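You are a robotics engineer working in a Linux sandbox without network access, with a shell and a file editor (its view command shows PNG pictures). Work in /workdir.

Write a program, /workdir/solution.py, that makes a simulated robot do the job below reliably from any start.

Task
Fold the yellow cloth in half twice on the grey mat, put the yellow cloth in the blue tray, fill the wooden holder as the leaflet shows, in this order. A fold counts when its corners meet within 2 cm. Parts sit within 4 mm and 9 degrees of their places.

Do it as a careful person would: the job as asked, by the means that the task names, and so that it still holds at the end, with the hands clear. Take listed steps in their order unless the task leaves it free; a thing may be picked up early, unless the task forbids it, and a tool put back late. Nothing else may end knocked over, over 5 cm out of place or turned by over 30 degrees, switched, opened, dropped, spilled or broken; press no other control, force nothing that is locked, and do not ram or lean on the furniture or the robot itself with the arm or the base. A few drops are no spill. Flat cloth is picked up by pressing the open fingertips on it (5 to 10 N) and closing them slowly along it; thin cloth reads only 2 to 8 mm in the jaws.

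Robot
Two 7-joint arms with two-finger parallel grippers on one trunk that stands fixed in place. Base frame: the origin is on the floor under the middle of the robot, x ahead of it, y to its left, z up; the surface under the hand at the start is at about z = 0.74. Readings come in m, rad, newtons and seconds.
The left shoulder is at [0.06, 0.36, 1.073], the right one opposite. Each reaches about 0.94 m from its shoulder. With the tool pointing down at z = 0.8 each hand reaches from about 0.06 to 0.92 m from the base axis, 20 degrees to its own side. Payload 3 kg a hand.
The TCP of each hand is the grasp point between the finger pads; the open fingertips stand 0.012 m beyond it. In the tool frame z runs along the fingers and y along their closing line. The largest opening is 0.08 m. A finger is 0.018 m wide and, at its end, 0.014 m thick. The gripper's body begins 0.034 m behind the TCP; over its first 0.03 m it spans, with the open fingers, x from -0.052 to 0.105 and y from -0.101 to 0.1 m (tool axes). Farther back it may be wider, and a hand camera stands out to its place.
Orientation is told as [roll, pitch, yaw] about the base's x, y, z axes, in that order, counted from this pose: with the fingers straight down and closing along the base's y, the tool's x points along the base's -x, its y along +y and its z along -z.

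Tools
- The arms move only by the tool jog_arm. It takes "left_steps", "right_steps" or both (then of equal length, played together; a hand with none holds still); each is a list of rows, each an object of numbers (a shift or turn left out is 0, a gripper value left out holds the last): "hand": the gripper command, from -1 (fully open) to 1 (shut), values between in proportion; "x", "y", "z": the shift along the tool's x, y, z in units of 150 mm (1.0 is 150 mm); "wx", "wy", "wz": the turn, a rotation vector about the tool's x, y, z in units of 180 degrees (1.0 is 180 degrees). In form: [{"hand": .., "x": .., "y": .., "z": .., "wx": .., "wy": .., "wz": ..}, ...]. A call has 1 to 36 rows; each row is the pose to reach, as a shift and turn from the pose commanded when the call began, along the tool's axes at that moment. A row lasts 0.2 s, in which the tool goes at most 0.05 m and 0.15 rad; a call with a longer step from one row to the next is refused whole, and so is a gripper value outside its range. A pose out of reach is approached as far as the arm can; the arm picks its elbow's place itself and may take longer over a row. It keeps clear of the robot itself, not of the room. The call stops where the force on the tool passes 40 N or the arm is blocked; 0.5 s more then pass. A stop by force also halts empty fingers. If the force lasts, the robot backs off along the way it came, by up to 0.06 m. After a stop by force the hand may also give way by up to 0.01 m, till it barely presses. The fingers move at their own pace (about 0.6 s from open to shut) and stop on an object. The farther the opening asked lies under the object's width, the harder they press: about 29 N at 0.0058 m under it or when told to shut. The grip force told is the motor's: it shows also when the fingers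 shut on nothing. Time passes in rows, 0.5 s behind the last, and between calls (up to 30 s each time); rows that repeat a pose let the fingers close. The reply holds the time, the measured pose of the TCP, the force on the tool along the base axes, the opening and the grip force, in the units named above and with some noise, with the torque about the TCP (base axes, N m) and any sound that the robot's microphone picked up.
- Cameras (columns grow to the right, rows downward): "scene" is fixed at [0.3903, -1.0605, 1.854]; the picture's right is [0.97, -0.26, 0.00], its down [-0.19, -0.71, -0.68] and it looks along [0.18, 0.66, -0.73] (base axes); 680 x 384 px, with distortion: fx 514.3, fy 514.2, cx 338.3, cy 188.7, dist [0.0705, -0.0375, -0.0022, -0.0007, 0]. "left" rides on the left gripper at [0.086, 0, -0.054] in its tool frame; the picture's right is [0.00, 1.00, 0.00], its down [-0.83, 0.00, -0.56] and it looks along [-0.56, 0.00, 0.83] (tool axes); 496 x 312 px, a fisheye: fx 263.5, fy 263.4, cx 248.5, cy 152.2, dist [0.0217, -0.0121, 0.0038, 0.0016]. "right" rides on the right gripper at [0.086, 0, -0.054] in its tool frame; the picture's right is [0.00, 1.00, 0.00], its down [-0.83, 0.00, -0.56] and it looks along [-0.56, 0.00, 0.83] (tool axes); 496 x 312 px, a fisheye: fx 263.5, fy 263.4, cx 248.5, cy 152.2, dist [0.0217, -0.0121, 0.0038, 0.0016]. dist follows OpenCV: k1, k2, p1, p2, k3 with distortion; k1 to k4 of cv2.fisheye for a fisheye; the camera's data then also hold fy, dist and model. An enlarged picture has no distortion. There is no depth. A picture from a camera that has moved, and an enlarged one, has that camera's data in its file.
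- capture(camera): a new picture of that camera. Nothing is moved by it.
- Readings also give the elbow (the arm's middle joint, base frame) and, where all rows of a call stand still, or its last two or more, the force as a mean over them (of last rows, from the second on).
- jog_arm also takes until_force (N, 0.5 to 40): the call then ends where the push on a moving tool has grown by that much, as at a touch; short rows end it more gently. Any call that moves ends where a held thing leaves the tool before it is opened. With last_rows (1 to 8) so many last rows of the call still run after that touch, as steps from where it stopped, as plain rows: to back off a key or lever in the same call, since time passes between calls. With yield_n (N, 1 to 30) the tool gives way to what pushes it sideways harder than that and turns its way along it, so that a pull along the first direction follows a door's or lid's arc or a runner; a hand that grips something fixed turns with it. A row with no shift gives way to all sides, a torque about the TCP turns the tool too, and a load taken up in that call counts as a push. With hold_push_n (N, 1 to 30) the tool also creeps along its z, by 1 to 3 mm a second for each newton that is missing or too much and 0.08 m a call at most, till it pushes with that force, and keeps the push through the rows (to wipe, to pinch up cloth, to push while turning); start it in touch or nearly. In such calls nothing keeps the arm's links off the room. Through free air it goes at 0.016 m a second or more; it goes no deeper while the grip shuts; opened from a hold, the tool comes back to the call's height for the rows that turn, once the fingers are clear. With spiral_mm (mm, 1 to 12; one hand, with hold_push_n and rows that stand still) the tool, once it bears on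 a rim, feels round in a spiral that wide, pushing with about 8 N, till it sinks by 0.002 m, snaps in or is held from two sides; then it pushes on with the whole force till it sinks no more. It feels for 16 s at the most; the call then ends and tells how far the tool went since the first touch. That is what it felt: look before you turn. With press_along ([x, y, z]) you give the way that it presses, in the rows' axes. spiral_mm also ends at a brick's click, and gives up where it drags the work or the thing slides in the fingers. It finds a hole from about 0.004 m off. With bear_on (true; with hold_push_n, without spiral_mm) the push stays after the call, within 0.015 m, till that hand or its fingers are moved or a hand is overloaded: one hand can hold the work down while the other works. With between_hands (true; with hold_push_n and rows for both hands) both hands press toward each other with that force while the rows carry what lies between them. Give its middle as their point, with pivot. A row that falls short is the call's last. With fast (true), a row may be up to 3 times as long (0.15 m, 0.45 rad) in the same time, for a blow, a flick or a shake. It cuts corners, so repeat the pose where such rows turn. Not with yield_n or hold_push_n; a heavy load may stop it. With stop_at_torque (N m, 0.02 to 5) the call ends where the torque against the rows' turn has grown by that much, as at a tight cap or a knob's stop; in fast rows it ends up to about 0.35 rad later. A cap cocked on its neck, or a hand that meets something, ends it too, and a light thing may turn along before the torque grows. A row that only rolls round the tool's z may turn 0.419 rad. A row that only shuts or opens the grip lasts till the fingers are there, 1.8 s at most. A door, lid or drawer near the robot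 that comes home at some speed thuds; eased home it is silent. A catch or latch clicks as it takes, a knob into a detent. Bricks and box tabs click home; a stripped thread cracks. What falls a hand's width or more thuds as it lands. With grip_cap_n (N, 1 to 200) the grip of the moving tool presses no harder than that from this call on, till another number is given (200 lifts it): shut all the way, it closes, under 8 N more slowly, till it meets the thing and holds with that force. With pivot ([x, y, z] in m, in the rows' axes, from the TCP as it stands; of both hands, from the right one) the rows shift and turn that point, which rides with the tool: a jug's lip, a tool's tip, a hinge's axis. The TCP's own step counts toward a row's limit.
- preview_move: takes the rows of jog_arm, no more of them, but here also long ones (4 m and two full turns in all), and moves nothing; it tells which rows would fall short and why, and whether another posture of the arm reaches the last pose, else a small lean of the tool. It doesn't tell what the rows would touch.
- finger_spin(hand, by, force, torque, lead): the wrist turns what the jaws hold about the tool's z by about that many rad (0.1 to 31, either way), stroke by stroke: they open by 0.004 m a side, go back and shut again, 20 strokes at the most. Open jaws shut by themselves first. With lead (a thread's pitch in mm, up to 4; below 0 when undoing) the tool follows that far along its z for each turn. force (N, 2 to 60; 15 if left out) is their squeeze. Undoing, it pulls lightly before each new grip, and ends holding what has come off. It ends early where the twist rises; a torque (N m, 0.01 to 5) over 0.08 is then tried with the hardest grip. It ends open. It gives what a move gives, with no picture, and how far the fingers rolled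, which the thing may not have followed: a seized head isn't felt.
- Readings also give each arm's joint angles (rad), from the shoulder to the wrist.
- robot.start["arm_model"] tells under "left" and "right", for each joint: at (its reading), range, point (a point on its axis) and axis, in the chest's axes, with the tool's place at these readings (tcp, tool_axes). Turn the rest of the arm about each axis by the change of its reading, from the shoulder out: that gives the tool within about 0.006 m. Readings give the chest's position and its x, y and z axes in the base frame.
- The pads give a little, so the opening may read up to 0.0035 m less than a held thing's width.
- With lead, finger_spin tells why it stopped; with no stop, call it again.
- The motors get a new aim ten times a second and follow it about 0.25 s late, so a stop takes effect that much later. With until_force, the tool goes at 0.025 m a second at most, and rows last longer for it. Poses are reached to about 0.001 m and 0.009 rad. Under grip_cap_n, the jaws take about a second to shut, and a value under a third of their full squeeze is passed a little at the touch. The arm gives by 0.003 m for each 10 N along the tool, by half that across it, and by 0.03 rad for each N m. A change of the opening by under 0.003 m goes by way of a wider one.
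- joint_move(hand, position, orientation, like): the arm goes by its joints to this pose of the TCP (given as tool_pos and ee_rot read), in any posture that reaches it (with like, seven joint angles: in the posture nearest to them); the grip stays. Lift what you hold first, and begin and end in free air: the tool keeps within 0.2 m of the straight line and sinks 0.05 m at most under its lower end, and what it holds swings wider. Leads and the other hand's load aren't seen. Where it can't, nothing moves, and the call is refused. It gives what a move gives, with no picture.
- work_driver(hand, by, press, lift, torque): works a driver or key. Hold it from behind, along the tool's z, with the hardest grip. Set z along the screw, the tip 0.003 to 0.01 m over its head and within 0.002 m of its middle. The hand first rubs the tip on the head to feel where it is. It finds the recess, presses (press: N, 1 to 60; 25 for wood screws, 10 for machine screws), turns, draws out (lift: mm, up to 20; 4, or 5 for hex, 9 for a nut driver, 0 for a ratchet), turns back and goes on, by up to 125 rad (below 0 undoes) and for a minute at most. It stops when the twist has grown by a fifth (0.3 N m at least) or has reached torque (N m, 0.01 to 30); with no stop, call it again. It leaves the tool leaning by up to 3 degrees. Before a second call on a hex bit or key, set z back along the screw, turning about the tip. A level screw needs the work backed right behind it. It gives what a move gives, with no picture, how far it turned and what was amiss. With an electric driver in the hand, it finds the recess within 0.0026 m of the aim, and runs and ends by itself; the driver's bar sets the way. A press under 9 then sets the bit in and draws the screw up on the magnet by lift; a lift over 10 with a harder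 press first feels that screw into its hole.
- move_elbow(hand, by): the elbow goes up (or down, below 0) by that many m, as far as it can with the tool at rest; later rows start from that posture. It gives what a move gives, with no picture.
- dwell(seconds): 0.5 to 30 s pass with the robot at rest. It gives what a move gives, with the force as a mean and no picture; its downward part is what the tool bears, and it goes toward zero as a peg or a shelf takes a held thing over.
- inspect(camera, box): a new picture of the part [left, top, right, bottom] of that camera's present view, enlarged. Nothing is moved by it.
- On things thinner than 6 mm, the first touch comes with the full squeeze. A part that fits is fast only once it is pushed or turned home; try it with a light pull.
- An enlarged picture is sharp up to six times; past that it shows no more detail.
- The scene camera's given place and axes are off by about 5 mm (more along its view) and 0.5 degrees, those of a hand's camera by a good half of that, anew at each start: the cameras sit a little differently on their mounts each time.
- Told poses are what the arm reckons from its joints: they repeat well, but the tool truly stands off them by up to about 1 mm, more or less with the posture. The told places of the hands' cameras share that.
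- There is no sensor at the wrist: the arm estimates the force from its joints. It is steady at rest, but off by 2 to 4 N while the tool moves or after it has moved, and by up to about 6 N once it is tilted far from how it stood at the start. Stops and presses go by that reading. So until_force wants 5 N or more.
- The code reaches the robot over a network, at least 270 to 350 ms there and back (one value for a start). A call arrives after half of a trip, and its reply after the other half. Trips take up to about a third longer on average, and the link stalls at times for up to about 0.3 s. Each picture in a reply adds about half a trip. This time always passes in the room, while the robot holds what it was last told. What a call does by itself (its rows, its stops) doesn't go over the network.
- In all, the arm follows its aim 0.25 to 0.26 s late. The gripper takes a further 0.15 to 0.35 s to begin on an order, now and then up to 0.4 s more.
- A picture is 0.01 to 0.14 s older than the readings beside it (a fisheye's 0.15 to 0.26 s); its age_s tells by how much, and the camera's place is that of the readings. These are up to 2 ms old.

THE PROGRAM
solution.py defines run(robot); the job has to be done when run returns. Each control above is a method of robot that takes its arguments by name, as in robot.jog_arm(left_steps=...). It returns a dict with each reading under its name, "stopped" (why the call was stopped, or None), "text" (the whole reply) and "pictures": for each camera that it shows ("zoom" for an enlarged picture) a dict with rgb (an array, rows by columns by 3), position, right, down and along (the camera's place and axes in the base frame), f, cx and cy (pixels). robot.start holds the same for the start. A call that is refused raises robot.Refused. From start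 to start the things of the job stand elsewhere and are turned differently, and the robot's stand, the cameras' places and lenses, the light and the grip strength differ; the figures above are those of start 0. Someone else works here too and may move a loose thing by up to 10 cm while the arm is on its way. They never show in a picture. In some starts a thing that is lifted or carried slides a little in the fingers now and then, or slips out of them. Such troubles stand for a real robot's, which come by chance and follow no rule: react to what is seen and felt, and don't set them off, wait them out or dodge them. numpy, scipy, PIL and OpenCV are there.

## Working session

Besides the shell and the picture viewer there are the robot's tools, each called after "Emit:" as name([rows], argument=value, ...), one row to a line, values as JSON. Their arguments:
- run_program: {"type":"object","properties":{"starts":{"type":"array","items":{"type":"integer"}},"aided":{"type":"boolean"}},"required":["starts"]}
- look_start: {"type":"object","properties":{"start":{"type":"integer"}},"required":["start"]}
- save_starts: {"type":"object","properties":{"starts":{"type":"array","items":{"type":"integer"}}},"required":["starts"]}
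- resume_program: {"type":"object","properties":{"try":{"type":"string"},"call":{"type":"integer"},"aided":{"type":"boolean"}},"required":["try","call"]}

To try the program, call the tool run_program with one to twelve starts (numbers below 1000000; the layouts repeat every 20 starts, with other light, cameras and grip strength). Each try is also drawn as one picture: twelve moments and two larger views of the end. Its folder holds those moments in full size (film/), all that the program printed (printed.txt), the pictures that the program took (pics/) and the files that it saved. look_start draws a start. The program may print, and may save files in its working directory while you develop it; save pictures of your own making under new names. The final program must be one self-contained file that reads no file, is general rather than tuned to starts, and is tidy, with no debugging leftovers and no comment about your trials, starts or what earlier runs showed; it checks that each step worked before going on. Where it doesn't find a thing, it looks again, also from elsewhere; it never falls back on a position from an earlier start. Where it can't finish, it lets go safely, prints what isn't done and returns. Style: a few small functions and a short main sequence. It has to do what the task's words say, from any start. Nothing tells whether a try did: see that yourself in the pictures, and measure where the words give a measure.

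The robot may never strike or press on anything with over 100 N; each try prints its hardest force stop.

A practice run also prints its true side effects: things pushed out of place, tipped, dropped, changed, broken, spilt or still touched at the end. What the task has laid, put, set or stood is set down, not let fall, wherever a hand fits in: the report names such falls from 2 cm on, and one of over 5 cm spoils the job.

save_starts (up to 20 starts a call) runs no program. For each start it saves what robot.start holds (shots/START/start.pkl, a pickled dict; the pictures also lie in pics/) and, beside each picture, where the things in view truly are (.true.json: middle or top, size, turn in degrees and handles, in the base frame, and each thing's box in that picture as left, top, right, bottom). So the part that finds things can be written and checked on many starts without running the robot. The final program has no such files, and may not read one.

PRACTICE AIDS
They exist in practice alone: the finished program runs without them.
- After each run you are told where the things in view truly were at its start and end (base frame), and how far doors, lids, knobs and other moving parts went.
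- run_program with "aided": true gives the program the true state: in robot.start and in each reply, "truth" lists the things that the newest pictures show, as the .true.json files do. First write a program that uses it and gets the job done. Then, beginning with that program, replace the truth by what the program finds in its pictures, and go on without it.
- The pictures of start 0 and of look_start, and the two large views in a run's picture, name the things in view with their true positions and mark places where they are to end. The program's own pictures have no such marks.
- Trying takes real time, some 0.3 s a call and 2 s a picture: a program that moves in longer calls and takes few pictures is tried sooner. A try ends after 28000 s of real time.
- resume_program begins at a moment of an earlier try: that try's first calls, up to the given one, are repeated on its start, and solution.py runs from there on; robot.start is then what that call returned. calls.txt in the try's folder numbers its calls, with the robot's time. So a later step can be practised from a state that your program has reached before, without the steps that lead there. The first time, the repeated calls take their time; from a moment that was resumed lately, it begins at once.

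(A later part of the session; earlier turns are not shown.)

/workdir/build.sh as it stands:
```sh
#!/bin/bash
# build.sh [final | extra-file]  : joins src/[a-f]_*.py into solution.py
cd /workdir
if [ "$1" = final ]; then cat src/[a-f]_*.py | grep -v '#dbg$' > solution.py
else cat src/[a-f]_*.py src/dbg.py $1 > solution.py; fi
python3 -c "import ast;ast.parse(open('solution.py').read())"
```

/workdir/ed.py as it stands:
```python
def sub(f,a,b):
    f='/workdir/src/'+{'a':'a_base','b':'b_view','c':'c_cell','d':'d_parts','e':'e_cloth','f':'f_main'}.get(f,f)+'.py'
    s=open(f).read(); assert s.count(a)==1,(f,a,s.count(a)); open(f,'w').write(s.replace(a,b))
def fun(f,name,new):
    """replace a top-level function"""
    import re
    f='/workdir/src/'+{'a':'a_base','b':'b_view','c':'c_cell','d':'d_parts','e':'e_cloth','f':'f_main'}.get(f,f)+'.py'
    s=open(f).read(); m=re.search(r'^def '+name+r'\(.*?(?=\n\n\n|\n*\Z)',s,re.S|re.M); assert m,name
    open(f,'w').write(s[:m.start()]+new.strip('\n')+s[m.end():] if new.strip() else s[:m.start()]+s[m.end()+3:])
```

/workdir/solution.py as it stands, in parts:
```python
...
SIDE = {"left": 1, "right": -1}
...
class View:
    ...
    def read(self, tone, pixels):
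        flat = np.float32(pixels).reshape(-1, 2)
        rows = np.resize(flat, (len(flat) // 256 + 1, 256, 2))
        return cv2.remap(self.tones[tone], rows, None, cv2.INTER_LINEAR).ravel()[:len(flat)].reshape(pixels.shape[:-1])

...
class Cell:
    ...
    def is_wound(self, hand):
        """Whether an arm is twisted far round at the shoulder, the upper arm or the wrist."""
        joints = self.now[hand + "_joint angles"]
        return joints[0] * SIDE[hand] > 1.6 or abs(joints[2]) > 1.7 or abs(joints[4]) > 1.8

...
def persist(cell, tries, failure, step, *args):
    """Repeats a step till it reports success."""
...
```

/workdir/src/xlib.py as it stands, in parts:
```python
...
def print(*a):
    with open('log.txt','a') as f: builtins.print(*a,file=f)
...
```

```bash
cd /workdir && cat > p.py <<'E'
from ed import *
sub('c','joints[0] * SIDE[hand] > 1.6 or','abs(joints[0]) > 1.9 or')
E
PYTHONPATH=. python3 p.py; ./build.sh final; cp solution.py final_064.py; python3 -m pyflakes solution.py 2>&1 | head; grep -n "log(\|truth\|open(\|pickle\|dbg" solution.py | head; grep -n "#" solution.py; wc solution.py; sed -n '/^# -* the parts/,/^# -* the cloth/p' solution.py | head -400
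```

```text
python3.13: No module named pyflakes
201:            "grey": ramp(sat, 0.3, 0.15) * ramp(val, 0.3, 0.55), "light": np.log(image[..., 0])}
295:    return np.exp(np.mean(np.log(marks), 0))
989:def lies_open(cell, slack):
1458:    elif lies_open(cell, 0.02) and spread not in cell.history[-1:]:
1461:        steps = [sweep] * bool(lies_open(cell, 0.1) and spread in cell.history[-2:])
25:# ---------------------------------------------------------------- geometry
116:# ---------------------------------------------------------------- the things of the job
177:# ---------------------------------------------------------------- pictures
318:# ---------------------------------------------------------------- the robot and its surroundings
562:# ---------------------------------------------------------------- the parts
924:# ---------------------------------------------------------------- the cloth
1387:    bulge = [(0.006, 0), (0, 0)]  # the first fold stands up in a loop, so its end looks nearer than it is
1480:# ---------------------------------------------------------------- the job
 1531  9474 75097 solution.py
# ---------------------------------------------------------------- the parts

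HOLDER_TOP = MAT + 0.028
POCKET_FLOOR = MAT + 0.006
LABEL_ARC = 150


def label_direction(part, view):
    """The bearing in which a standing part's label faces, and by how much the picture leaves that open."""
    tone, low, high = part.label
    angles = np.arange(0, 360, 2)
    ring = np.c_[part.place[:2] + way(angles) * part.radius, np.full(len(angles), MAT)]
    points = ring[:, None] + np.linspace((0, 0, low), (0, 0, high), 7)
    shown = ramp((unit(view.eye[:2] - ring[:, :2]) * way(angles)).sum(1), 0.25, 0.5) * view.at("clear", points).mean(1)
    evidence = shown * (2 * view.at(tone, points).mean(1) - 1) * (1 if tone == "green" else -1)
    marks = (abs(wrap(angles[:, None] - angles)) <= LABEL_ARC / 2) @ evidence
    likely = angles[marks > marks.max() - 0.9]
    middle = bearing(way(likely).sum(0))
    return middle, abs(wrap(likely - middle)).max()


def tell_ends(part, view, known):
    """Settles which way round the jar, alike at both ends, is: by its label, which is nearer to the lid, else as known."""
    if part.place[4] == known[4] == 90:
        part.place[3] = wrap(part.place[3], known[3], 180)
    wall = turned(*((z, part.radius - 0.001) for z in np.linspace(-0.02, 0.02, 21)))
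    points, axis = (placed(wall * (k, k, 1), part.place) for k in (1, 0))
    green = view.at("green", points) * ((unit(points - axis) * unit(view.eye - points)).sum(1) > 0.2)
    if green @ (wall[:, 2] - 0.001) < -0.012:
        part.place[3 if part.place[4] else 4] += 180


def locate(cell, part, read_label):
    """Looks at a loose part from close by. The yaw of a labelled one is then 0 when its label faces the robot."""
    yaw, known = 0, part.place.copy()
    for attempt in range(6):
        aim = part.place[:2]
        view = look_at(cell, "right", aim, yaw)
        notice_changes(cell, view, part)
        if not find(cell, part, [view]):
            find_all(cell, [part])
            park(cell, "left")
            yaw += 60
        elif norm(part.place[:2] - aim) < 0.03:
            if part.label and "green" in part.label:
                tell_ends(part, view, known)
            if not (part.label and read_label) or part.place[4]:
                return
            facing, doubt = label_direction(part, view)
            aside = wrap(bearing(view.eye[:2] - part.place[:2]) - facing)
            part.place[3] = facing + 180
            if doubt <= 7 and (50 < abs(aside) < 98 or attempt > 2):
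                return
            edges = wrap(facing + 180 + vec(80, -80), easy_yaw("right", aim))
            yaw = edges[np.argmin(abs(edges - easy_yaw("right", aim)))]
    raise Trouble(f"the {part.name} does not show clearly")


def grasp_pose(part, place, grasp, opening):
    """The right hand's pose on a part at a place; a grasp is (spin, pitch, height) on the part."""
    spin, pitch, height = grasp
    axes = Rotation.from_euler("ZYZ", place[3:6], degrees=True) * Rotation.from_euler("ZY", (spin, -pitch), degrees=True)
    position = placed(vec(0, 0, height - part.height / 2)[None], place)[0]
    return hand_pose("right", position, axes.as_matrix() @ FINGERS_DOWN, opening)


def held_width(part):
    return 2 * part.radius if part.place[4] else part.grip_width


def pick_pose(part, place, grasp):
    pose = grasp_pose(part, place, grasp, held_width(part) + 0.018)
    return moved(pose, up=max(0, MAT + 0.0165 - pose[2]))


def grasps_on(part):
    """Ways to take a part as it is. On a lying one the first two lean so that it can be stood up."""
    if not part.place[4]:
        return grid((0, 180) if part.period else range(0, 360, 15), (0, 12, -12, 24, -24), part.grips)
    if part.place[4] == 180:
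        return np.array([(0, 112, part.height - part.waist), (180, -140, part.height - part.waist)])
    upright = [(spin, 90 - spin + lean, share * part.height) for spin, lean, share in grid((0, 180), (0, 25, -25), (0.15, 0.4, 0.6, 0.85))]
    return np.array([(0, part.slant, part.waist), (180, -68, part.waist)] + upright) - (part.place[5], 0, 0)


def strain(pose, points):
    """What speaks against a pose of the right hand; infinite where it is out of reach or would touch something."""
    too_low = norm(pose[4:6]) > 70 or lowest_point(pose) < MAT + 0.003
    bent_back = pose[4:6] @ unit(pose[:2] - shoulder("right")[:2]) > 36
    if too_low or bent_back or not all(within_reach("right", moved(pose, up=up)) for up in (0, 0.06)):
        return np.inf
    room = clearance(pose, points)
    return np.inf if room < 0.003 else 0.02 / min(room, 0.015) + (abs(pose[3] - easy_yaw("right", pose)) / 140) ** 4


def plan_grasp(cell, part, goals, *but):
    """The best grasp with which the part can be taken and put at one of the goals, and that goal; or None."""
    points = cell.obstacles(part, *but)
    plans = []
    for grasp in grasps_on(part):
        cost = strain(pick_pose(part, part.place, grasp), points) + abs(grasp[1]) / 20 + 150 * abs(grasp[2] - 0.45 * part.height)
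        if np.isfinite(cost):
            plans += [(cost + strain(grasp_pose(part, goal, grasp, held_width(part) + 0.012), points) + extra, grasp, goal)
                      for goal, extra in goals if np.isfinite(extra)]
    for cost, grasp, goal in sorted(plans, key=lambda plan: plan[0])[:1]:
        if np.isfinite(cost):
            return grasp, goal
    return None


def pick(cell, part, grasp):
    """Takes hold of a part after a last look. Gives the part's frame in tool axes, or None if it got away."""
    planned, pose = part.place.copy(), pick_pose(part, part.place, grasp)
    cell.go("right", moved(pose, z=max(pose[2] + 0.05, part.place[2] * 2 - MAT + 0.03), opening=0.08))
    view = cell.look("right")
    notice_changes(cell, view, part)
    if not planned[4] and not (find(cell, part, [view], least=0.3) and norm(part.place[:3] - planned[:3]) < 0.008):
        return None
    part.place[3] = wrap(part.place[3], planned[3], part.period) if part.period else planned[3]
    pose = pick_pose(part, part.place, grasp)
    if clearance(pose, cell.obstacles(part)) < 0.001:
        return None
    above = moved(pose, z=cell.pose("right")[2])
    cell.must_move({"right": [above] * 3})
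    if cell.move({"right": [pose]}, 0.01, until_force=10):
        cell.move({"right": [pose]})
        cell.move({"right": [moved(pose, opening=part.grip_width - 0.012), moved(pose, opening=0), moved(pose, opening=0)]}, 0.004)
        if cell.width("right") > 0.007:
            return frame(part.place, cell.pose("right"))
    cell.move({"right": [moved(cell.pose("right"), opening=pose[6])] * 3 + [above]})
    return None


def frame(place, pose):
    """The middle and axes, in tool axes, of a thing at a place that the jaws have centred between them."""
    tool = tool_axes(pose)
    return (place[:3] - pose[:3]) @ tool * (1, 0, 1), tool.T @ Rotation.from_euler("ZYZ", place[3:6], degrees=True).as_matrix()


def carrying_pose(hold, goal):
    """The right hand's pose that brings the held part to a place."""
    tool = Rotation.from_euler("ZYZ", goal[3:6], degrees=True).as_matrix() @ hold[1].T
    return hand_pose("right", goal[:3] - tool @ hold[0], tool, 0)


def carry(cell, part, hold, goal):
    """Brings the held part to a little above a place. Gives a picture from there and the new hold, if it has slid."""
    pose = moved(carrying_pose(hold, goal), up=0.025 + (goal[2] - part.height / 2 > MAT + 0.001) * (HOLDER_TOP - POCKET_FLOOR))
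    load = hold[0] + part.bulk @ hold[1].T
    load = part, np.vstack([load, load - 0.012 * tool_axes(pose)[2]])
    if cell.pose("right")[2] < MAT + 0.035:
        raised = moved(cell.pose("right"), up=0.16)
        cell.move({"right": [stretched("right", raised), stretched("right", vec(raised[:4], 0, 0, 0))]}, 0.03)
    cell.move({"right": cell.route("right", pose, pose[2], load)}, 0.03)
    part.place[:2] = cell.pose("right")[:2]
    if cell.width("right") < 0.006 or cell.now["stopped"]:
        raise Trouble(f"the {part.name} slipped")
    view = cell.look("right")
    return view, None if goal[4] else slid_hold(cell, view, part, hold)


def slid_hold(cell, view, part, hold):
    """The hold as the picture shows it, if the part has slid down or tipped between the pads; else None."""
    yaw = bearing(view.tool[:, 1]) - 90
    plane = Rotation.from_euler("z", yaw, degrees=True).as_matrix()
    axes, pivot = plane.T @ view.tool @ hold[1], view.tcp - (0, 0, 0.006)
    arm = (view.tcp + view.tool @ hold[0] - pivot) @ plane

    def places(slides):
        middles = Rotation.from_euler("y", slides[:, 2:], degrees=True).apply(arm + slides[:, [0, 2, 1]] * (1, 0, -1))
        return np.c_[pivot + middles @ plane.T, slides[:, 2:] * (0, 1, 0) + (yaw, np.degrees(np.arcsin(axes[0, 2])), bearing(axes[:2, 0]))]

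    def score(slides, gap):
        return likeness([view], part, places(slides), gap) - 15 * abs(slides[:, 0])

    slide, mark = best_fit(score, grid((-0.002, 0, 0.002), np.arange(0, 0.025, 0.002), range(-24, 25, 2)),
                           np.diag([0.001, 0.0015, 1.5]), 0.002, 0.0007)
    before = score(np.zeros((1, 3)), 0.001)[0]
    view.cover(placed(part.bulk * 1.1, places(slide[None] * (mark > 0.33))[0]))
    if mark > max(0.33 if slide[1] > 0.008 else 0.5, 1.4 * before) and norm(slide / (0.0035, 0.005, 4)) > 1:
        return frame(places(slide[None])[0], hand_pose("right", view.tcp, view.tool, 0))
    return None


def let_go(cell, part):
    pose = moved(cell.pose("right"), up=0.0005)
    loose = moved(pose, opening=max(cell.width("right"), part.grip_width) + 0.012)
    cell.opening["right"] = cell.width("right") - 0.004
    cell.move({"right": [loose] * 2}, 0.003)
    cell.must_move({"right": [moved(loose, z=MAT + 0.145)]}, 0.025)


def rim(x, y, *size):
    """Points on a circle or a rectangle, each with its way outward."""
    if len(size) == 1:
        ring = way(np.arange(0, 360, 15))
        return np.c_[(x, y) + ring * size, ring]
    sides = np.repeat(way(np.arange(0, 360, 90)), 6, 0)
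    return np.c_[(x, y) + (sides + np.tile(np.linspace(-0.75, 0.75, 6), 4)[:, None] * sides[:, ::-1]) * size, sides]


def find_pockets(cell, view):
    """Sets the holder's place exactly, by the pockets that nothing hides. Tells whether they showed."""
    rims = np.vstack([rim(0, 0, 0.0545, 0.0945) * (1, 1, -1, -1)] + [rim(*part.pocket) for part in cell.parts if not part.seated])
    for part in cell.parts:
        if part.seated:
            view.cover(placed(part.bulk * 1.1, part.place))

    def score(places, gap):
        bright, dark = (placed(np.c_[rims[:, :2] + k * rims[:, 2:], np.full(len(rims), 0.014)], places) for k in (gap, -gap))
        shown = view.at("clear", bright) * view.at("clear", dark)
        contrast = np.tanh(2 * (view.at("light", bright) - view.at("light", dark))) * view.at("wood", bright)
        return (shown * contrast).sum(1) / (shown.sum(1) + 10)

    near = np.arange(-0.012, 0.0121, 0.003)
    guesses = cell.holder.place + grid(near, near, [0], (-4, -2, 0, 2, 4), [0], [0])
    place, mark = best_fit(score, guesses, np.diag([0.002, 0.002, 0, 1.2, 0, 0])[[0, 1, 3]], 0.003, 0.0007)
    if mark > 0.35:
        cell.holder.place = place
        for part in cell.parts:
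            if part.seated:
                part.place = pocket_place(cell, part)
    return mark > 0.35


def check_holder(cell):
    """Looks at the holder from above, and finds it anew if it has been moved."""
    for _ in range(3):
        view = look_at(cell, "right", cell.holder.place[:2] - (0.03, 0), 0, MAT + 0.17)
        if find_pockets(cell, view):
            return view
        if not find(cell, cell.holder, [view], least=0.4):
            find_all(cell, [cell.holder])
            park(cell, "left")
    raise Trouble("the holder's pockets do not show")


def pocket_place(cell, part, spin=0):
    spot = placed(vec(part.pocket[:2], 0)[None], cell.holder.place)[0, :2]
    return vec(spot, POCKET_FLOOR + part.height / 2, cell.holder.place[3], 0, spin)


def insert(cell, part, hold, spin):
    """Lowers the held part into its pocket, feeling for it if it meets the rim, and lets go once it is down."""
    for _ in range(4):
        view, slid = carry(cell, part, hold, pocket_place(cell, part, spin))
        if slid:
            hold = slid
            break
        if not find_pockets(cell, view):
            find(cell, cell.holder, [view], least=0.3)
            continue
        seat = carrying_pose(hold, pocket_place(cell, part, spin))
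        over_rim = moved(seat, up=HOLDER_TOP - POCKET_FLOOR + 0.004)
        cell.move({"right": [moved(over_rim, up=0.02)]})
        if cell.move({"right": [over_rim]}, 0.005, until_force=7):
            cell.move({"right": [over_rim]})
            cell.move({"right": [moved(seat, up=-0.006)]}, 0.004, until_force=7)
        if cell.pose("right")[2] > seat[2] + 0.005:
            cell.move({"right": [cell.pose("right")] * 3}, hold_push_n=7, spiral_mm=5,
                      press_along=(-tool_axes(seat)[2]).tolist())
        if cell.pose("right")[2] < seat[2] + 0.012:
            return let_go(cell, part)
    set_down(cell, part, hold, vec(next(free_spots(cell, part)), MAT + part.height / 2, cell.holder.place[3], 0, spin))
    raise Trouble(f"the {part.name} did not go into its pocket")


def set_down(cell, part, hold, goal):
    """Stands the held part on the mat."""
    pose = carrying_pose(carry(cell, part, hold, goal)[1] or hold, goal)
    cell.move({"right": [moved(pose, up=0.022)]})
    cell.move({"right": [moved(pose, up=-0.008)]}, 0.004, until_force=6)
    part.place = goal.copy()
    part.stands.append(goal[:2])
    let_go(cell, part)


def free_spots(cell, part, left_limit=0.1, shunned=()):
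    """Good spots on the mat, the best first: right of the limit, in easy reach, with room around them and not used yet."""
    spots = grid(cell.front + np.arange(0.06, 0.33, 0.01), np.arange(cell.right_end + 0.06, 0.1, 0.01))
    room = cKDTree(np.vstack([cell.obstacles(part)[:, :2], cell.cloth])).query(spots)[0] - part.radius
    for place in [other.place for other in cell.parts if other.place[4] and other is not part] + list(shunned):
        room = np.minimum(room, norm(spots - place[:2]) - 0.11)
    if len(cell.cloth) > 2:
        room -= [cv2.pointPolygonTest(np.float32(cell.cloth), tuple(spot), False) > 0 for spot in spots]
    inland = np.minimum(spots[:, 0] - cell.front, spots[:, 1] - cell.right_end)
    excess = np.maximum(spots[:, 1] + part.radius - left_limit, norm(spots - shoulder("right")[:2]) - 0.76).clip(0)
    marks = room.clip(max=0.06) + 0.2 * inland.clip(max=0.11) - 0.05 * norm(spots - part.place[:2]) - 9 * excess
    marks -= 0.01 * sum(norm(spots - stand) < 0.05 for stand in part.stands)
    fair = marks.max() - 0.025
    while marks.max() > fair:
        best = spots[marks.argmax()]
        marks -= norm(spots - best) < 0.05
        yield best


def restand(cell, part, left_limit, shunned):
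    """Stands a part on a free spot, turned about as it is to sit, or else lays it where it can be stood up."""
    period = 360 if part.label else part.period
    turns = {spin: abs(wrap(spin, 0, period)) / 40 if period and not part.place[4] else 0 for spin in range(0, 360, 30)}
    choices = [[(vec(spot, MAT + part.height / 2, 0, 0, spin), cost) for spin, cost in turns.items()]
               for spot in free_spots(cell, part, 0.1 if part.place[4] else left_limit, shunned)]
    if part.place[4]:
        points = cell.obstacles(part)
        places = [vec(spot, part.place[2], yaw, 90, part.place[5]) for spot in free_spots(cell, part) for yaw in range(0, 360, 30)]
        choices.append([(place, 3 * strain(pick_pose(part, place, (-place[5], part.slant, part.waist)), points)) for place in places])
        if part.place[4] == 180:
            part.place = min((vec(part.place[:3], yaw, 180, 0) for yaw in turns),
                             key=lambda place: min(strain(pick_pose(part, place, grasp), points) for grasp in grasps_on(part)))
    for goals in choices:
        plan = plan_grasp(cell, part, goals)
        if plan:
            hold = pick(cell, part, plan[0])
            if hold:
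                set_down(cell, part, hold, plan[1])
            return True
    return False


def make_room(cell, part, goals=(), left_limit=0.1):
    """Moves a loose part that blocks this one's way to its goals, else the part itself, else a neighbour; each in its turn."""
    loose = sorted((other for other in cell.parts if not other.seated), key=lambda other: norm((other.place - part.place)[:2]))
    blocking = [other for other in loose[1:] if goals and len(other.stands) < 3 and plan_grasp(cell, part, goals, other)]
    for other in blocking + [part] + sorted(loose[1:], key=lambda other: len(other.stands) // 2):
        if other is not part:
            locate(cell, other, False)
        if restand(cell, other, left_limit, [part.place] * (other is not part)):
            return
    raise Trouble(f"the hand cannot get at the {part.name}")


def is_seated(cell, part):
    """Looks whether the part stands in its pocket."""
    part.place = pocket_place(cell, part)
    view = look_at(cell, "right", cell.holder.place[:2] - (0.03, 0), 0, MAT + 0.17)
    mark = likeness([view], part, part.place[None], 0.003)[0]
    part.seated = mark > 0.1
    return part.seated


def seat_part(cell, part):
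    """One go at bringing a part into its pocket, or at least to where that can be done. Tells whether it sits."""
    locate(cell, part, True)
    spins = [] if part.place[4] else [0] if part.label else range(0, 360, part.period or 30)
    goals = [(pocket_place(cell, part, spin), 0) for spin in spins]
    plan = plan_grasp(cell, part, goals)
    if plan is None:
        return make_room(cell, part, goals)
    hold = pick(cell, part, plan[0])
    if hold is None:
        return False
    insert(cell, part, hold, plan[1][5])
    return is_seated(cell, part)


def fill_holder(cell):
    park(cell, "left")
    check_holder(cell)
    for part in cell.parts:
        persist(cell, 14, f"the {part.name} is not in the holder", seat_part, part)


# ---------------------------------------------------------------- the cloth
```

```bash
cd /workdir && cat > p.py <<'E'
from ed import *
sub('d','''        persist(cell, 14, f"the {part.name} is not in the holder", seat_part, part)''','''        lacking = ", ".join(other.name for other in cell.parts if not other.seated)
        persist(cell, 14, f"the holder lacks: {lacking}", seat_part, part)''')
E
PYTHONPATH=. python3 p.py; ./build.sh final; cp solution.py final_064.py; python3 - <<'E'
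import ast,builtins
src=open('/workdir/solution.py').read(); t=ast.parse(src)
names={n.id for n in ast.walk(t) if isinstance(n,ast.Name) and isinstance(n.ctx,ast.Load)}|{n.attr for n in ast.walk(t) if isinstance(n,ast.Attribute)}
defs=[n.name for n in ast.walk(t) if isinstance(n,(ast.FunctionDef,ast.ClassDef))]
stores={n.id for n in ast.walk(t) if isinstance(n,ast.Name) and isinstance(n.ctx,ast.Store)}|{a.arg for a in ast.walk(t) if isinstance(a,ast.arg)}
print('unused',[d for d in defs if d not in names],[s for s in stores if s not in names])
loads={n.id for n in ast.walk(t) if isinstance(n,ast.Name) and isinstance(n.ctx,ast.Load)}
print('undefined',loads-stores-set(defs)-set(dir(builtins)))
E
grep -n "def fill_holder" -A8 solution.py; diff final_053.py solution.py | grep -c '^[<>]'
```

```text
unused ['run', '__init__', '__init__', '__init__'] ['_']
undefined {'trouble', 'cKDTree', 'suppress', 'np', 'Rotation', 'cv2'}
917:def fill_holder(cell):
918-    park(cell, "left")
919-    check_holder(cell)
920-    for part in cell.parts:
921-        lacking = ", ".join(other.name for other in cell.parts if not other.seated)
922-        persist(cell, 14, f"the holder lacks: {lacking}", seat_part, part)
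923-
924-
925-# ---------------------------------------------------------------- the cloth
112
```

Emit:
run_program(starts=[5012,5013,5014,5015,5016,5017,5018,5019,5020,5021,5022,5023])

```text
start 5012: the program ran to its end; ended at 787 s after 401 calls; force stops 0; side effects: none; picture: runs/064_start5012/film.png
truly, at the start (base frame, m): yellow cloth middle [0.711, 0.052, 0.759], its own corners [[0.722, 0.07, 0.743], [0.762, 0.008, 0.741], [0.62, -0.003, 0.741], [0.635, 0.169, 0.742]], 27% lying open; grey mat top [0.83, -0.005, 0.74], turned -90.0 degrees; cloth tray top [0.773, 0.286, 0.744], turned -117.0 degrees; finger cot jar middle [0.751, -0.512, 0.769], turned -23.0 degrees; cleaner bottle middle [0.692, -0.118, 0.79], turned -15.0 degrees; oil bottle middle [0.53, -0.118, 0.787], turned -54.0 degrees; dusting brush middle [0.63, -0.419, 0.787], turned -73.0 degrees; deburring stone middle [0.709, -0.173, 0.777], turned -43.0 degrees; blue tray middle [0.773, 0.286, 0.754], turned -117.0 degrees
truly, at the end (base frame, m): yellow cloth middle [0.78, 0.289, 0.748], its own corners [[0.689, 0.252, 0.751], [0.687, 0.259, 0.745], [0.685, 0.258, 0.747], [0.685, 0.258, 0.749]], 27% lying open; grey mat top [0.83, -0.005, 0.74], turned -90.0 degrees; cloth tray top [0.773, 0.286, 0.744], turned -117.0 degrees; finger cot jar middle [0.755, -0.282, 0.775], turned -92.0 degrees; cleaner bottle middle [0.776, -0.347, 0.796], turned -89.0 degrees; oil bottle middle [0.778, -0.402, 0.793], turned -92.0 degrees; dusting brush middle [0.728, -0.401, 0.793], turned -72.0 degrees; deburring stone middle [0.725, -0.347, 0.783], turned 90.0 degrees
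Trying again: the deburring stone slipped
Trying again: the cleaner bottle slipped
Trying again: the cleaner bottle slipped
Trying again: the finger cot jar slipped

start 5013: the program ran to its end; ended at 772 s after 382 calls; force stops 0; side effects: none; picture: runs/064_start5013/film.png
truly, at the start (base frame, m): yellow cloth middle [0.697, 0.046, 0.755], its own corners [[0.72, 0.073, 0.741], [0.754, 0.01, 0.741], [0.593, -0.029, 0.741], [0.623, 0.179, 0.741]], 35% lying open; grey mat top [0.88, 0.045, 0.74], turned -90.0 degrees; cloth tray top [0.738, 0.366, 0.744], turned -68.0 degrees; finger cot jar middle [0.614, -0.264, 0.769], turned 45.0 degrees; cleaner bottle middle [0.683, -0.125, 0.79], turned 150.0 degrees; oil bottle middle [0.623, -0.447, 0.787], turned 80.0 degrees; dusting brush middle [0.69, -0.34, 0.787], turned -122.0 degrees; deburring stone middle [0.694, -0.272, 0.777], turned -91.0 degrees; wooden holder middle [0.805, -0.285, 0.754], turned -90.0 degrees; blue tray middle [0.738, 0.366, 0.754], turned -68.0 degrees
truly, at the end (base frame, m): yellow cloth middle [0.738, 0.372, 0.748], its own corners [[0.706, 0.277, 0.753], [0.707, 0.281, 0.745], [0.698, 0.284, 0.747], [0.704, 0.28, 0.751]], 27% lying open; grey mat top [0.88, 0.045, 0.74], turned -90.0 degrees; cloth tray top [0.738, 0.366, 0.744], turned -68.0 degrees; finger cot jar middle [0.805, -0.234, 0.775], turned -89.0 degrees; cleaner bottle middle [0.826, -0.298, 0.796], turned -89.0 degrees; oil bottle middle [0.828, -0.352, 0.793], turned -90.0 degrees; dusting brush middle [0.778, -0.351, 0.793], turned -122.0 degrees; deburring stone middle [0.747, -0.294, 0.777], turned -90.0 degrees
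Trying again: the cleaner bottle slipped
Trying again: the cleaner bottle slipped
Trying again: the deburring stone slipped

start 5014: the program ran to its end; ended at 722 s after 356 calls; force stops 0; side effects: none; picture: runs/064_start5014/film.png
truly, at the start (base frame, m): yellow cloth middle [0.652, 0.016, 0.756], its own corners [[0.652, 0.034, 0.741], [0.718, 0.004, 0.741], [0.604, -0.085, 0.741], [0.513, 0.068, 0.742]], 29% lying open; grey mat top [0.78, -0.005, 0.74], turned -90.0 degrees; cloth tray top [0.613, 0.374, 0.744], turned -119.0 degrees; finger cot jar middle [0.672, -0.162, 0.769], turned 56.0 degrees; cleaner bottle middle [0.592, -0.477, 0.79], turned -169.0 degrees; oil bottle middle [0.543, -0.37, 0.787], turned -104.0 degrees; dusting brush middle [0.599, -0.278, 0.787], turned -119.0 degrees; deburring stone middle [0.494, -0.225, 0.777], turned -92.0 degrees; wooden holder middle [0.705, -0.335, 0.754], turned -90.0 degrees
truly, at the end (base frame, m): yellow cloth middle [0.614, 0.376, 0.752], its own corners [[0.648, 0.284, 0.751], [0.651, 0.288, 0.745], [0.64, 0.281, 0.746], [0.649, 0.283, 0.748]], 25% lying open; grey mat top [0.78, -0.005, 0.74], turned -90.0 degrees; cloth tray top [0.613, 0.374, 0.744], turned -119.0 degrees; finger cot jar middle [0.701, -0.285, 0.775], turned -87.0 degrees; cleaner bottle middle [0.725, -0.349, 0.796], turned -89.0 degrees; oil bottle middle [0.727, -0.403, 0.793], turned -88.0 degrees; dusting brush middle [0.677, -0.404, 0.793], turned -119.0 degrees; deburring stone middle [0.673, -0.35, 0.783], turned -89.0 degrees; blue tray middle [0.613, 0.374, 0.754], turned -119.0 degrees; wooden holder middle [0.703, -0.337, 0.754], turned -89.0 degrees
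Trying again: the oil bottle slipped
Trying again: the oil bottle slipped

start 5015: the program ran to its end; ended at 655 s after 335 calls; force stops 0; side effects: none; picture: runs/064_start5015/film.png
truly, at the start (base frame, m): yellow cloth middle [0.681, 0.092, 0.758], its own corners [[0.69, 0.121, 0.741], [0.765, 0.07, 0.741], [0.619, -0.011, 0.741], [0.578, 0.2, 0.742]], 32% lying open; grey mat top [0.83, 0.045, 0.74], turned -90.0 degrees; cloth tray top [0.727, 0.331, 0.744], turned -121.0 degrees; finger cot jar middle [0.65, -0.524, 0.769], turned 171.0 degrees; cleaner bottle middle [0.683, -0.083, 0.79], turned -46.0 degrees; oil bottle middle [0.541, -0.344, 0.787], turned -150.0 degrees; dusting brush middle [0.525, -0.208, 0.787], turned -92.0 degrees; deburring stone middle [0.555, -0.129, 0.777], turned -72.0 degrees; wooden holder middle [0.755, -0.285, 0.754], turned -90.0 degrees; blue tray middle [0.727, 0.331, 0.754], turned -121.0 degrees; leaflet middle [0.964, -0.257, 0.873], turned -81.0 degrees
truly, at the end (base frame, m): yellow cloth middle [0.731, 0.334, 0.748], its own corners [[0.756, 0.238, 0.754], [0.761, 0.241, 0.745], [0.749, 0.237, 0.747], [0.753, 0.238, 0.75]], 26% lying open; grey mat top [0.83, 0.045, 0.74], turned -90.0 degrees; cloth tray top [0.727, 0.331, 0.744], turned -121.0 degrees; cleaner bottle middle [0.777, -0.297, 0.796], turned -92.0 degrees; oil bottle middle [0.778, -0.351, 0.793], turned -90.0 degrees; dusting brush middle [0.728, -0.351, 0.793], turned -122.0 degrees; deburring stone middle [0.724, -0.297, 0.783], turned 91.0 degrees
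Trying again: the deburring stone slipped

start 5016: the program ran to its end; ended at 631 s after 313 calls; force stops 0; side effects: none; picture: runs/064_start5016/film.png
truly, at the start (base frame, m): yellow cloth middle [0.607, -0.014, 0.756], its own corners [[0.604, 0.008, 0.741], [0.661, -0.028, 0.741], [0.534, -0.109, 0.741], [0.497, 0.073, 0.742]], 29% lying open; grey mat top [0.78, -0.005, 0.74], turned -90.0 degrees; cloth tray top [0.63, 0.327, 0.744], turned -78.0 degrees; finger cot jar middle [0.653, -0.475, 0.769], turned 14.0 degrees; cleaner bottle middle [0.552, -0.192, 0.79], turned -171.0 degrees; oil bottle middle [0.464, -0.518, 0.787], turned 0.0 degrees; dusting brush middle [0.614, -0.318, 0.787], turned -117.0 degrees; deburring stone middle [0.51, -0.255, 0.777], turned -47.0 degrees; wooden holder middle [0.705, -0.335, 0.754], turned -90.0 degrees; blue tray middle [0.63, 0.327, 0.754], turned -78.0 degrees
truly, at the end (base frame, m): yellow cloth middle [0.632, 0.329, 0.748], its own corners [[0.584, 0.242, 0.753], [0.586, 0.245, 0.745], [0.574, 0.25, 0.747], [0.582, 0.242, 0.747]], 27% lying open; grey mat top [0.78, -0.005, 0.74], turned -90.0 degrees; cloth tray top [0.63, 0.327, 0.744], turned -78.0 degrees; finger cot jar middle [0.704, -0.283, 0.775], turned -88.0 degrees; cleaner bottle middle [0.726, -0.347, 0.796], turned -90.0 degrees; oil bottle middle [0.728, -0.401, 0.793], turned -91.0 degrees; dusting brush middle [0.678, -0.401, 0.793], turned -117.0 degrees; deburring stone middle [0.676, -0.347, 0.783], turned -90.0 degrees; blue tray middle [0.63, 0.327, 0.754], turned -78.0 degrees; wooden holder middle [0.705, -0.335, 0.754], turned -90.0 degrees

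start 5017: the program ran to its end; ended at 655 s after 329 calls; force stops 0; side effects: none; picture: runs/064_start5017/film.png
truly, at the start (base frame, m): yellow cloth middle [0.644, 0.007, 0.756], its own corners [[0.649, 0.034, 0.741], [0.706, -0.012, 0.741], [0.589, -0.091, 0.741], [0.523, 0.083, 0.743]], 30% lying open; grey mat top [0.78, -0.005, 0.74], turned -90.0 degrees; cloth tray top [0.73, 0.316, 0.744], turned -117.0 degrees; finger cot jar middle [0.52, -0.325, 0.769], turned 79.0 degrees; cleaner bottle middle [0.563, -0.173, 0.79], turned -77.0 degrees; oil bottle middle [0.549, -0.232, 0.787], turned -41.0 degrees; dusting brush middle [0.616, -0.432, 0.787], turned -69.0 degrees; deburring stone middle [0.483, -0.187, 0.777], turned -75.0 degrees; wooden holder middle [0.705, -0.335, 0.754], turned -90.0 degrees
truly, at the end (base frame, m): yellow cloth middle [0.739, 0.314, 0.751], its own corners [[0.643, 0.282, 0.749], [0.649, 0.282, 0.745], [0.646, 0.291, 0.747], [0.642, 0.282, 0.747]], 25% lying open; grey mat top [0.78, -0.005, 0.74], turned -90.0 degrees; cloth tray top [0.73, 0.316, 0.744], turned -117.0 degrees; finger cot jar middle [0.705, -0.282, 0.775], turned -89.0 degrees; cleaner bottle middle [0.726, -0.346, 0.796], turned -93.0 degrees; oil bottle middle [0.728, -0.4, 0.793], turned -90.0 degrees; dusting brush middle [0.678, -0.401, 0.793], turned -68.0 degrees; deburring stone middle [0.675, -0.347, 0.783], turned -89.0 degrees; wooden holder middle [0.705, -0.335, 0.754], turned -90.0 degrees

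start 5018: the program ran to its end; ended at 685 s after 341 calls; force stops 0; side effects: none; picture: runs/064_start5018/film.png
truly, at the start (base frame, m): yellow cloth middle [0.757, 0.172, 0.754], its own corners [[0.777, 0.193, 0.741], [0.814, 0.129, 0.741], [0.657, 0.121, 0.741], [0.689, 0.303, 0.742]], 30% lying open; grey mat top [0.88, 0.145, 0.74], turned -90.0 degrees; cloth tray top [0.76, 0.504, 0.744], turned -71.0 degrees; finger cot jar middle [0.597, -0.279, 0.769], turned 160.0 degrees; cleaner bottle middle [0.575, -0.078, 0.79], turned -180.0 degrees; oil bottle middle [0.641, -0.151, 0.787], turned 21.0 degrees; dusting brush middle [0.718, -0.121, 0.787], turned -102.0 degrees; deburring stone middle [0.627, -0.069, 0.777], turned -82.0 degrees; wooden holder middle [0.805, -0.185, 0.754], turned -90.0 degrees; blue tray middle [0.76, 0.504, 0.754], turned -71.0 degrees
truly, at the end (base frame, m): yellow cloth middle [0.764, 0.511, 0.749], its own corners [[0.724, 0.418, 0.753], [0.726, 0.425, 0.745], [0.713, 0.431, 0.748], [0.725, 0.419, 0.751]], 27% lying open; grey mat top [0.88, 0.145, 0.74], turned -90.0 degrees; cloth tray top [0.76, 0.504, 0.744], turned -71.0 degrees; finger cot jar middle [0.806, -0.135, 0.775], turned -88.0 degrees; cleaner bottle middle [0.828, -0.198, 0.796], turned -86.0 degrees; oil bottle middle [0.829, -0.251, 0.793], turned -92.0 degrees; dusting brush middle [0.778, -0.252, 0.793], turned -42.0 degrees; deburring stone middle [0.775, -0.198, 0.783], turned 91.0 degrees

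start 5019: the program ran to its end; ended at 644 s after 317 calls; force stops 0; side effects: none; picture: runs/064_start5019/film.png
truly, at the start (base frame, m): yellow cloth middle [0.671, 0.134, 0.756], its own corners [[0.673, 0.147, 0.741], [0.726, 0.101, 0.741], [0.581, 0.062, 0.741], [0.579, 0.25, 0.742]], 31% lying open; grey mat top [0.83, 0.095, 0.74], turned -90.0 degrees; cloth tray top [0.609, 0.399, 0.744], turned -90.0 degrees; finger cot jar middle [0.673, 0.001, 0.769], turned 28.0 degrees; cleaner bottle middle [0.599, -0.38, 0.79], turned 5.0 degrees; oil bottle middle [0.605, -0.175, 0.787], turned -165.0 degrees; dusting brush middle [0.632, -0.301, 0.787], turned -110.0 degrees; deburring stone middle [0.619, -0.226, 0.777], turned -85.0 degrees; wooden holder middle [0.755, -0.235, 0.754], turned -90.0 degrees; blue tray middle [0.609, 0.399, 0.754], turned -90.0 degrees; leaflet middle [0.956, -0.285, 0.873], turned -97.0 degrees
truly, at the end (base frame, m): yellow cloth middle [0.606, 0.405, 0.748], its own corners [[0.543, 0.328, 0.752], [0.541, 0.334, 0.745], [0.536, 0.343, 0.752], [0.54, 0.33, 0.751]], 27% lying open; grey mat top [0.83, 0.095, 0.74], turned -90.0 degrees; cloth tray top [0.609, 0.399, 0.744], turned -90.0 degrees; finger cot jar middle [0.755, -0.184, 0.775], turned -90.0 degrees; cleaner bottle middle [0.778, -0.248, 0.796], turned -91.0 degrees; oil bottle middle [0.778, -0.302, 0.793], turned -92.0 degrees; dusting brush middle [0.73, -0.301, 0.793], turned -109.0 degrees; deburring stone middle [0.726, -0.247, 0.783], turned 90.0 degrees; blue tray middle [0.609, 0.399, 0.754], turned -90.0 degrees

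start 5020: the program ran to its end; ended at 1326 s after 630 calls; force stops 3, the hardest at 40 N; side effects: none; picture: runs/064_start5020/film.png
truly, at the start (base frame, m): yellow cloth middle [0.63, 0.097, 0.755], its own corners [[0.652, 0.12, 0.741], [0.682, 0.06, 0.741], [0.52, 0.056, 0.741], [0.588, 0.225, 0.743]], 27% lying open; grey mat top [0.78, 0.045, 0.74], turned -90.0 degrees; cloth tray top [0.591, 0.392, 0.744], turned -106.0 degrees; finger cot jar middle [0.632, -0.468, 0.769], turned -78.0 degrees; cleaner bottle middle [0.516, -0.148, 0.79], turned -97.0 degrees; oil bottle middle [0.49, -0.287, 0.787], turned -133.0 degrees; dusting brush middle [0.547, -0.328, 0.787], turned -91.0 degrees; deburring stone middle [0.575, -0.149, 0.777], turned -40.0 degrees; wooden holder middle [0.705, -0.285, 0.754], turned -90.0 degrees; blue tray middle [0.591, 0.392, 0.754], turned -106.0 degrees
truly, at the end (base frame, m): yellow cloth middle [0.593, 0.394, 0.748], its own corners [[0.513, 0.342, 0.756], [0.506, 0.346, 0.745], [0.506, 0.347, 0.751], [0.508, 0.347, 0.753]], 26% lying open; grey mat top [0.78, 0.045, 0.74], turned -90.0 degrees; cloth tray top [0.591, 0.392, 0.744], turned -106.0 degrees; finger cot jar middle [0.705, -0.232, 0.775], turned -87.0 degrees; cleaner bottle middle [0.726, -0.298, 0.796], turned -94.0 degrees; oil bottle middle [0.729, -0.352, 0.793], turned -91.0 degrees; dusting brush middle [0.677, -0.352, 0.793], turned -91.0 degrees; deburring stone middle [0.675, -0.298, 0.783], turned 90.0 degrees; blue tray middle [0.591, 0.392, 0.754], turned -106.0 degrees
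Trying again: the pinch was stopped
Trying again: the fingers did not get all of the hem
Trying again: the fingers did not get all of the hem

start 5021: the program ran to its end; ended at 623 s after 309 calls; force stops 0; side effects: none; picture: runs/064_start5021/film.png
truly, at the start (base frame, m): yellow cloth middle [0.671, 0.027, 0.755], its own corners [[0.684, 0.049, 0.741], [0.73, -0.003, 0.741], [0.573, -0.042, 0.741], [0.593, 0.153, 0.741]], 33% lying open; grey mat top [0.83, 0.045, 0.74], turned -90.0 degrees; cloth tray top [0.809, 0.371, 0.744], turned -60.0 degrees; finger cot jar middle [0.766, -0.073, 0.769], turned 50.0 degrees; cleaner bottle middle [0.549, -0.289, 0.79], turned 106.0 degrees; oil bottle middle [0.519, -0.123, 0.787], turned -96.0 degrees; dusting brush middle [0.633, -0.369, 0.787], turned -100.0 degrees; deburring stone middle [0.546, -0.211, 0.777], turned -104.0 degrees
truly, at the end (base frame, m): yellow cloth middle [0.811, 0.378, 0.748], its own corners [[0.789, 0.283, 0.755], [0.791, 0.282, 0.745], [0.784, 0.283, 0.75], [0.784, 0.281, 0.751]], 27% lying open; grey mat top [0.83, 0.045, 0.74], turned -90.0 degrees; cloth tray top [0.809, 0.371, 0.744], turned -60.0 degrees; finger cot jar middle [0.754, -0.232, 0.775], turned -90.0 degrees; cleaner bottle middle [0.777, -0.298, 0.796], turned -91.0 degrees; oil bottle middle [0.779, -0.351, 0.793], turned -88.0 degrees; dusting brush middle [0.728, -0.351, 0.793], turned -100.0 degrees; deburring stone middle [0.725, -0.298, 0.783], turned -90.0 degrees

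start 5022: the program ran to its end; ended at 630 s after 312 calls; force stops 0; side effects: none; picture: runs/064_start5022/film.png
truly, at the start (base frame, m): yellow cloth middle [0.775, 0.117, 0.758], its own corners [[0.789, 0.141, 0.745], [0.832, 0.084, 0.741], [0.676, 0.083, 0.741], [0.699, 0.249, 0.742]], 34% lying open; grey mat top [0.93, 0.095, 0.74], turned -90.0 degrees; cloth tray top [0.784, 0.411, 0.744], turned -67.0 degrees; finger cot jar middle [0.678, -0.414, 0.769], turned 155.0 degrees; cleaner bottle middle [0.667, -0.159, 0.79], turned 149.0 degrees; oil bottle middle [0.81, -0.374, 0.787], turned -108.0 degrees; dusting brush middle [0.653, -0.237, 0.787], turned -105.0 degrees; deburring stone middle [0.745, -0.16, 0.777], turned -38.0 degrees; blue tray middle [0.784, 0.411, 0.754], turned -67.0 degrees
truly, at the end (base frame, m): yellow cloth middle [0.782, 0.415, 0.748], its own corners [[0.752, 0.32, 0.754], [0.756, 0.322, 0.745], [0.747, 0.324, 0.749], [0.748, 0.322, 0.753]], 27% lying open; grey mat top [0.93, 0.095, 0.74], turned -90.0 degrees; cloth tray top [0.784, 0.411, 0.744], turned -67.0 degrees; finger cot jar middle [0.855, -0.183, 0.775], turned -91.0 degrees; cleaner bottle middle [0.877, -0.248, 0.796], turned -91.0 degrees; oil bottle middle [0.878, -0.301, 0.793], turned -89.0 degrees; dusting brush middle [0.828, -0.302, 0.793], turned -105.0 degrees; deburring stone middle [0.826, -0.247, 0.783], turned 90.0 degrees

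start 5023: the program ran to its end; ended at 827 s after 433 calls; force stops 0; side effects: none; picture: runs/064_start5023/film.png
truly, at the start (base frame, m): yellow cloth middle [0.722, 0.027, 0.757], its own corners [[0.718, 0.045, 0.741], [0.781, 0.016, 0.741], [0.678, -0.082, 0.741], [0.595, 0.093, 0.742]], 31% lying open; grey mat top [0.88, 0.045, 0.74], turned -90.0 degrees; cloth tray top [0.845, 0.363, 0.744], turned -110.0 degrees; finger cot jar middle [0.654, -0.267, 0.769], turned 81.0 degrees; cleaner bottle middle [0.592, -0.069, 0.79], turned -98.0 degrees; oil bottle middle [0.709, -0.173, 0.787], turned 44.0 degrees; dusting brush middle [0.686, -0.36, 0.787], turned -86.0 degrees; deburring stone middle [0.594, -0.198, 0.777], turned -65.0 degrees; wooden holder middle [0.805, -0.285, 0.754], turned -90.0 degrees; blue tray middle [0.845, 0.363, 0.754], turned -110.0 degrees
truly, at the end (base frame, m): yellow cloth middle [0.848, 0.368, 0.748], its own corners [[0.762, 0.32, 0.75], [0.766, 0.324, 0.745], [0.758, 0.333, 0.747], [0.76, 0.323, 0.748]], 27% lying open; grey mat top [0.88, 0.045, 0.74], turned -90.0 degrees; cloth tray top [0.845, 0.363, 0.744], turned -110.0 degrees; finger cot jar middle [0.806, -0.234, 0.775], turned -86.0 degrees; cleaner bottle middle [0.828, -0.298, 0.796], turned -91.0 degrees; oil bottle middle [0.828, -0.351, 0.793], turned -91.0 degrees; dusting brush middle [0.709, -0.447, 0.787], turned -86.0 degrees; deburring stone middle [0.739, -0.296, 0.767], turned -91.0 degrees
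Trying again: the deburring stone slipped
Trying again: the deburring stone slipped
Not done: the holder lacks: deburring stone, dusting brush
```

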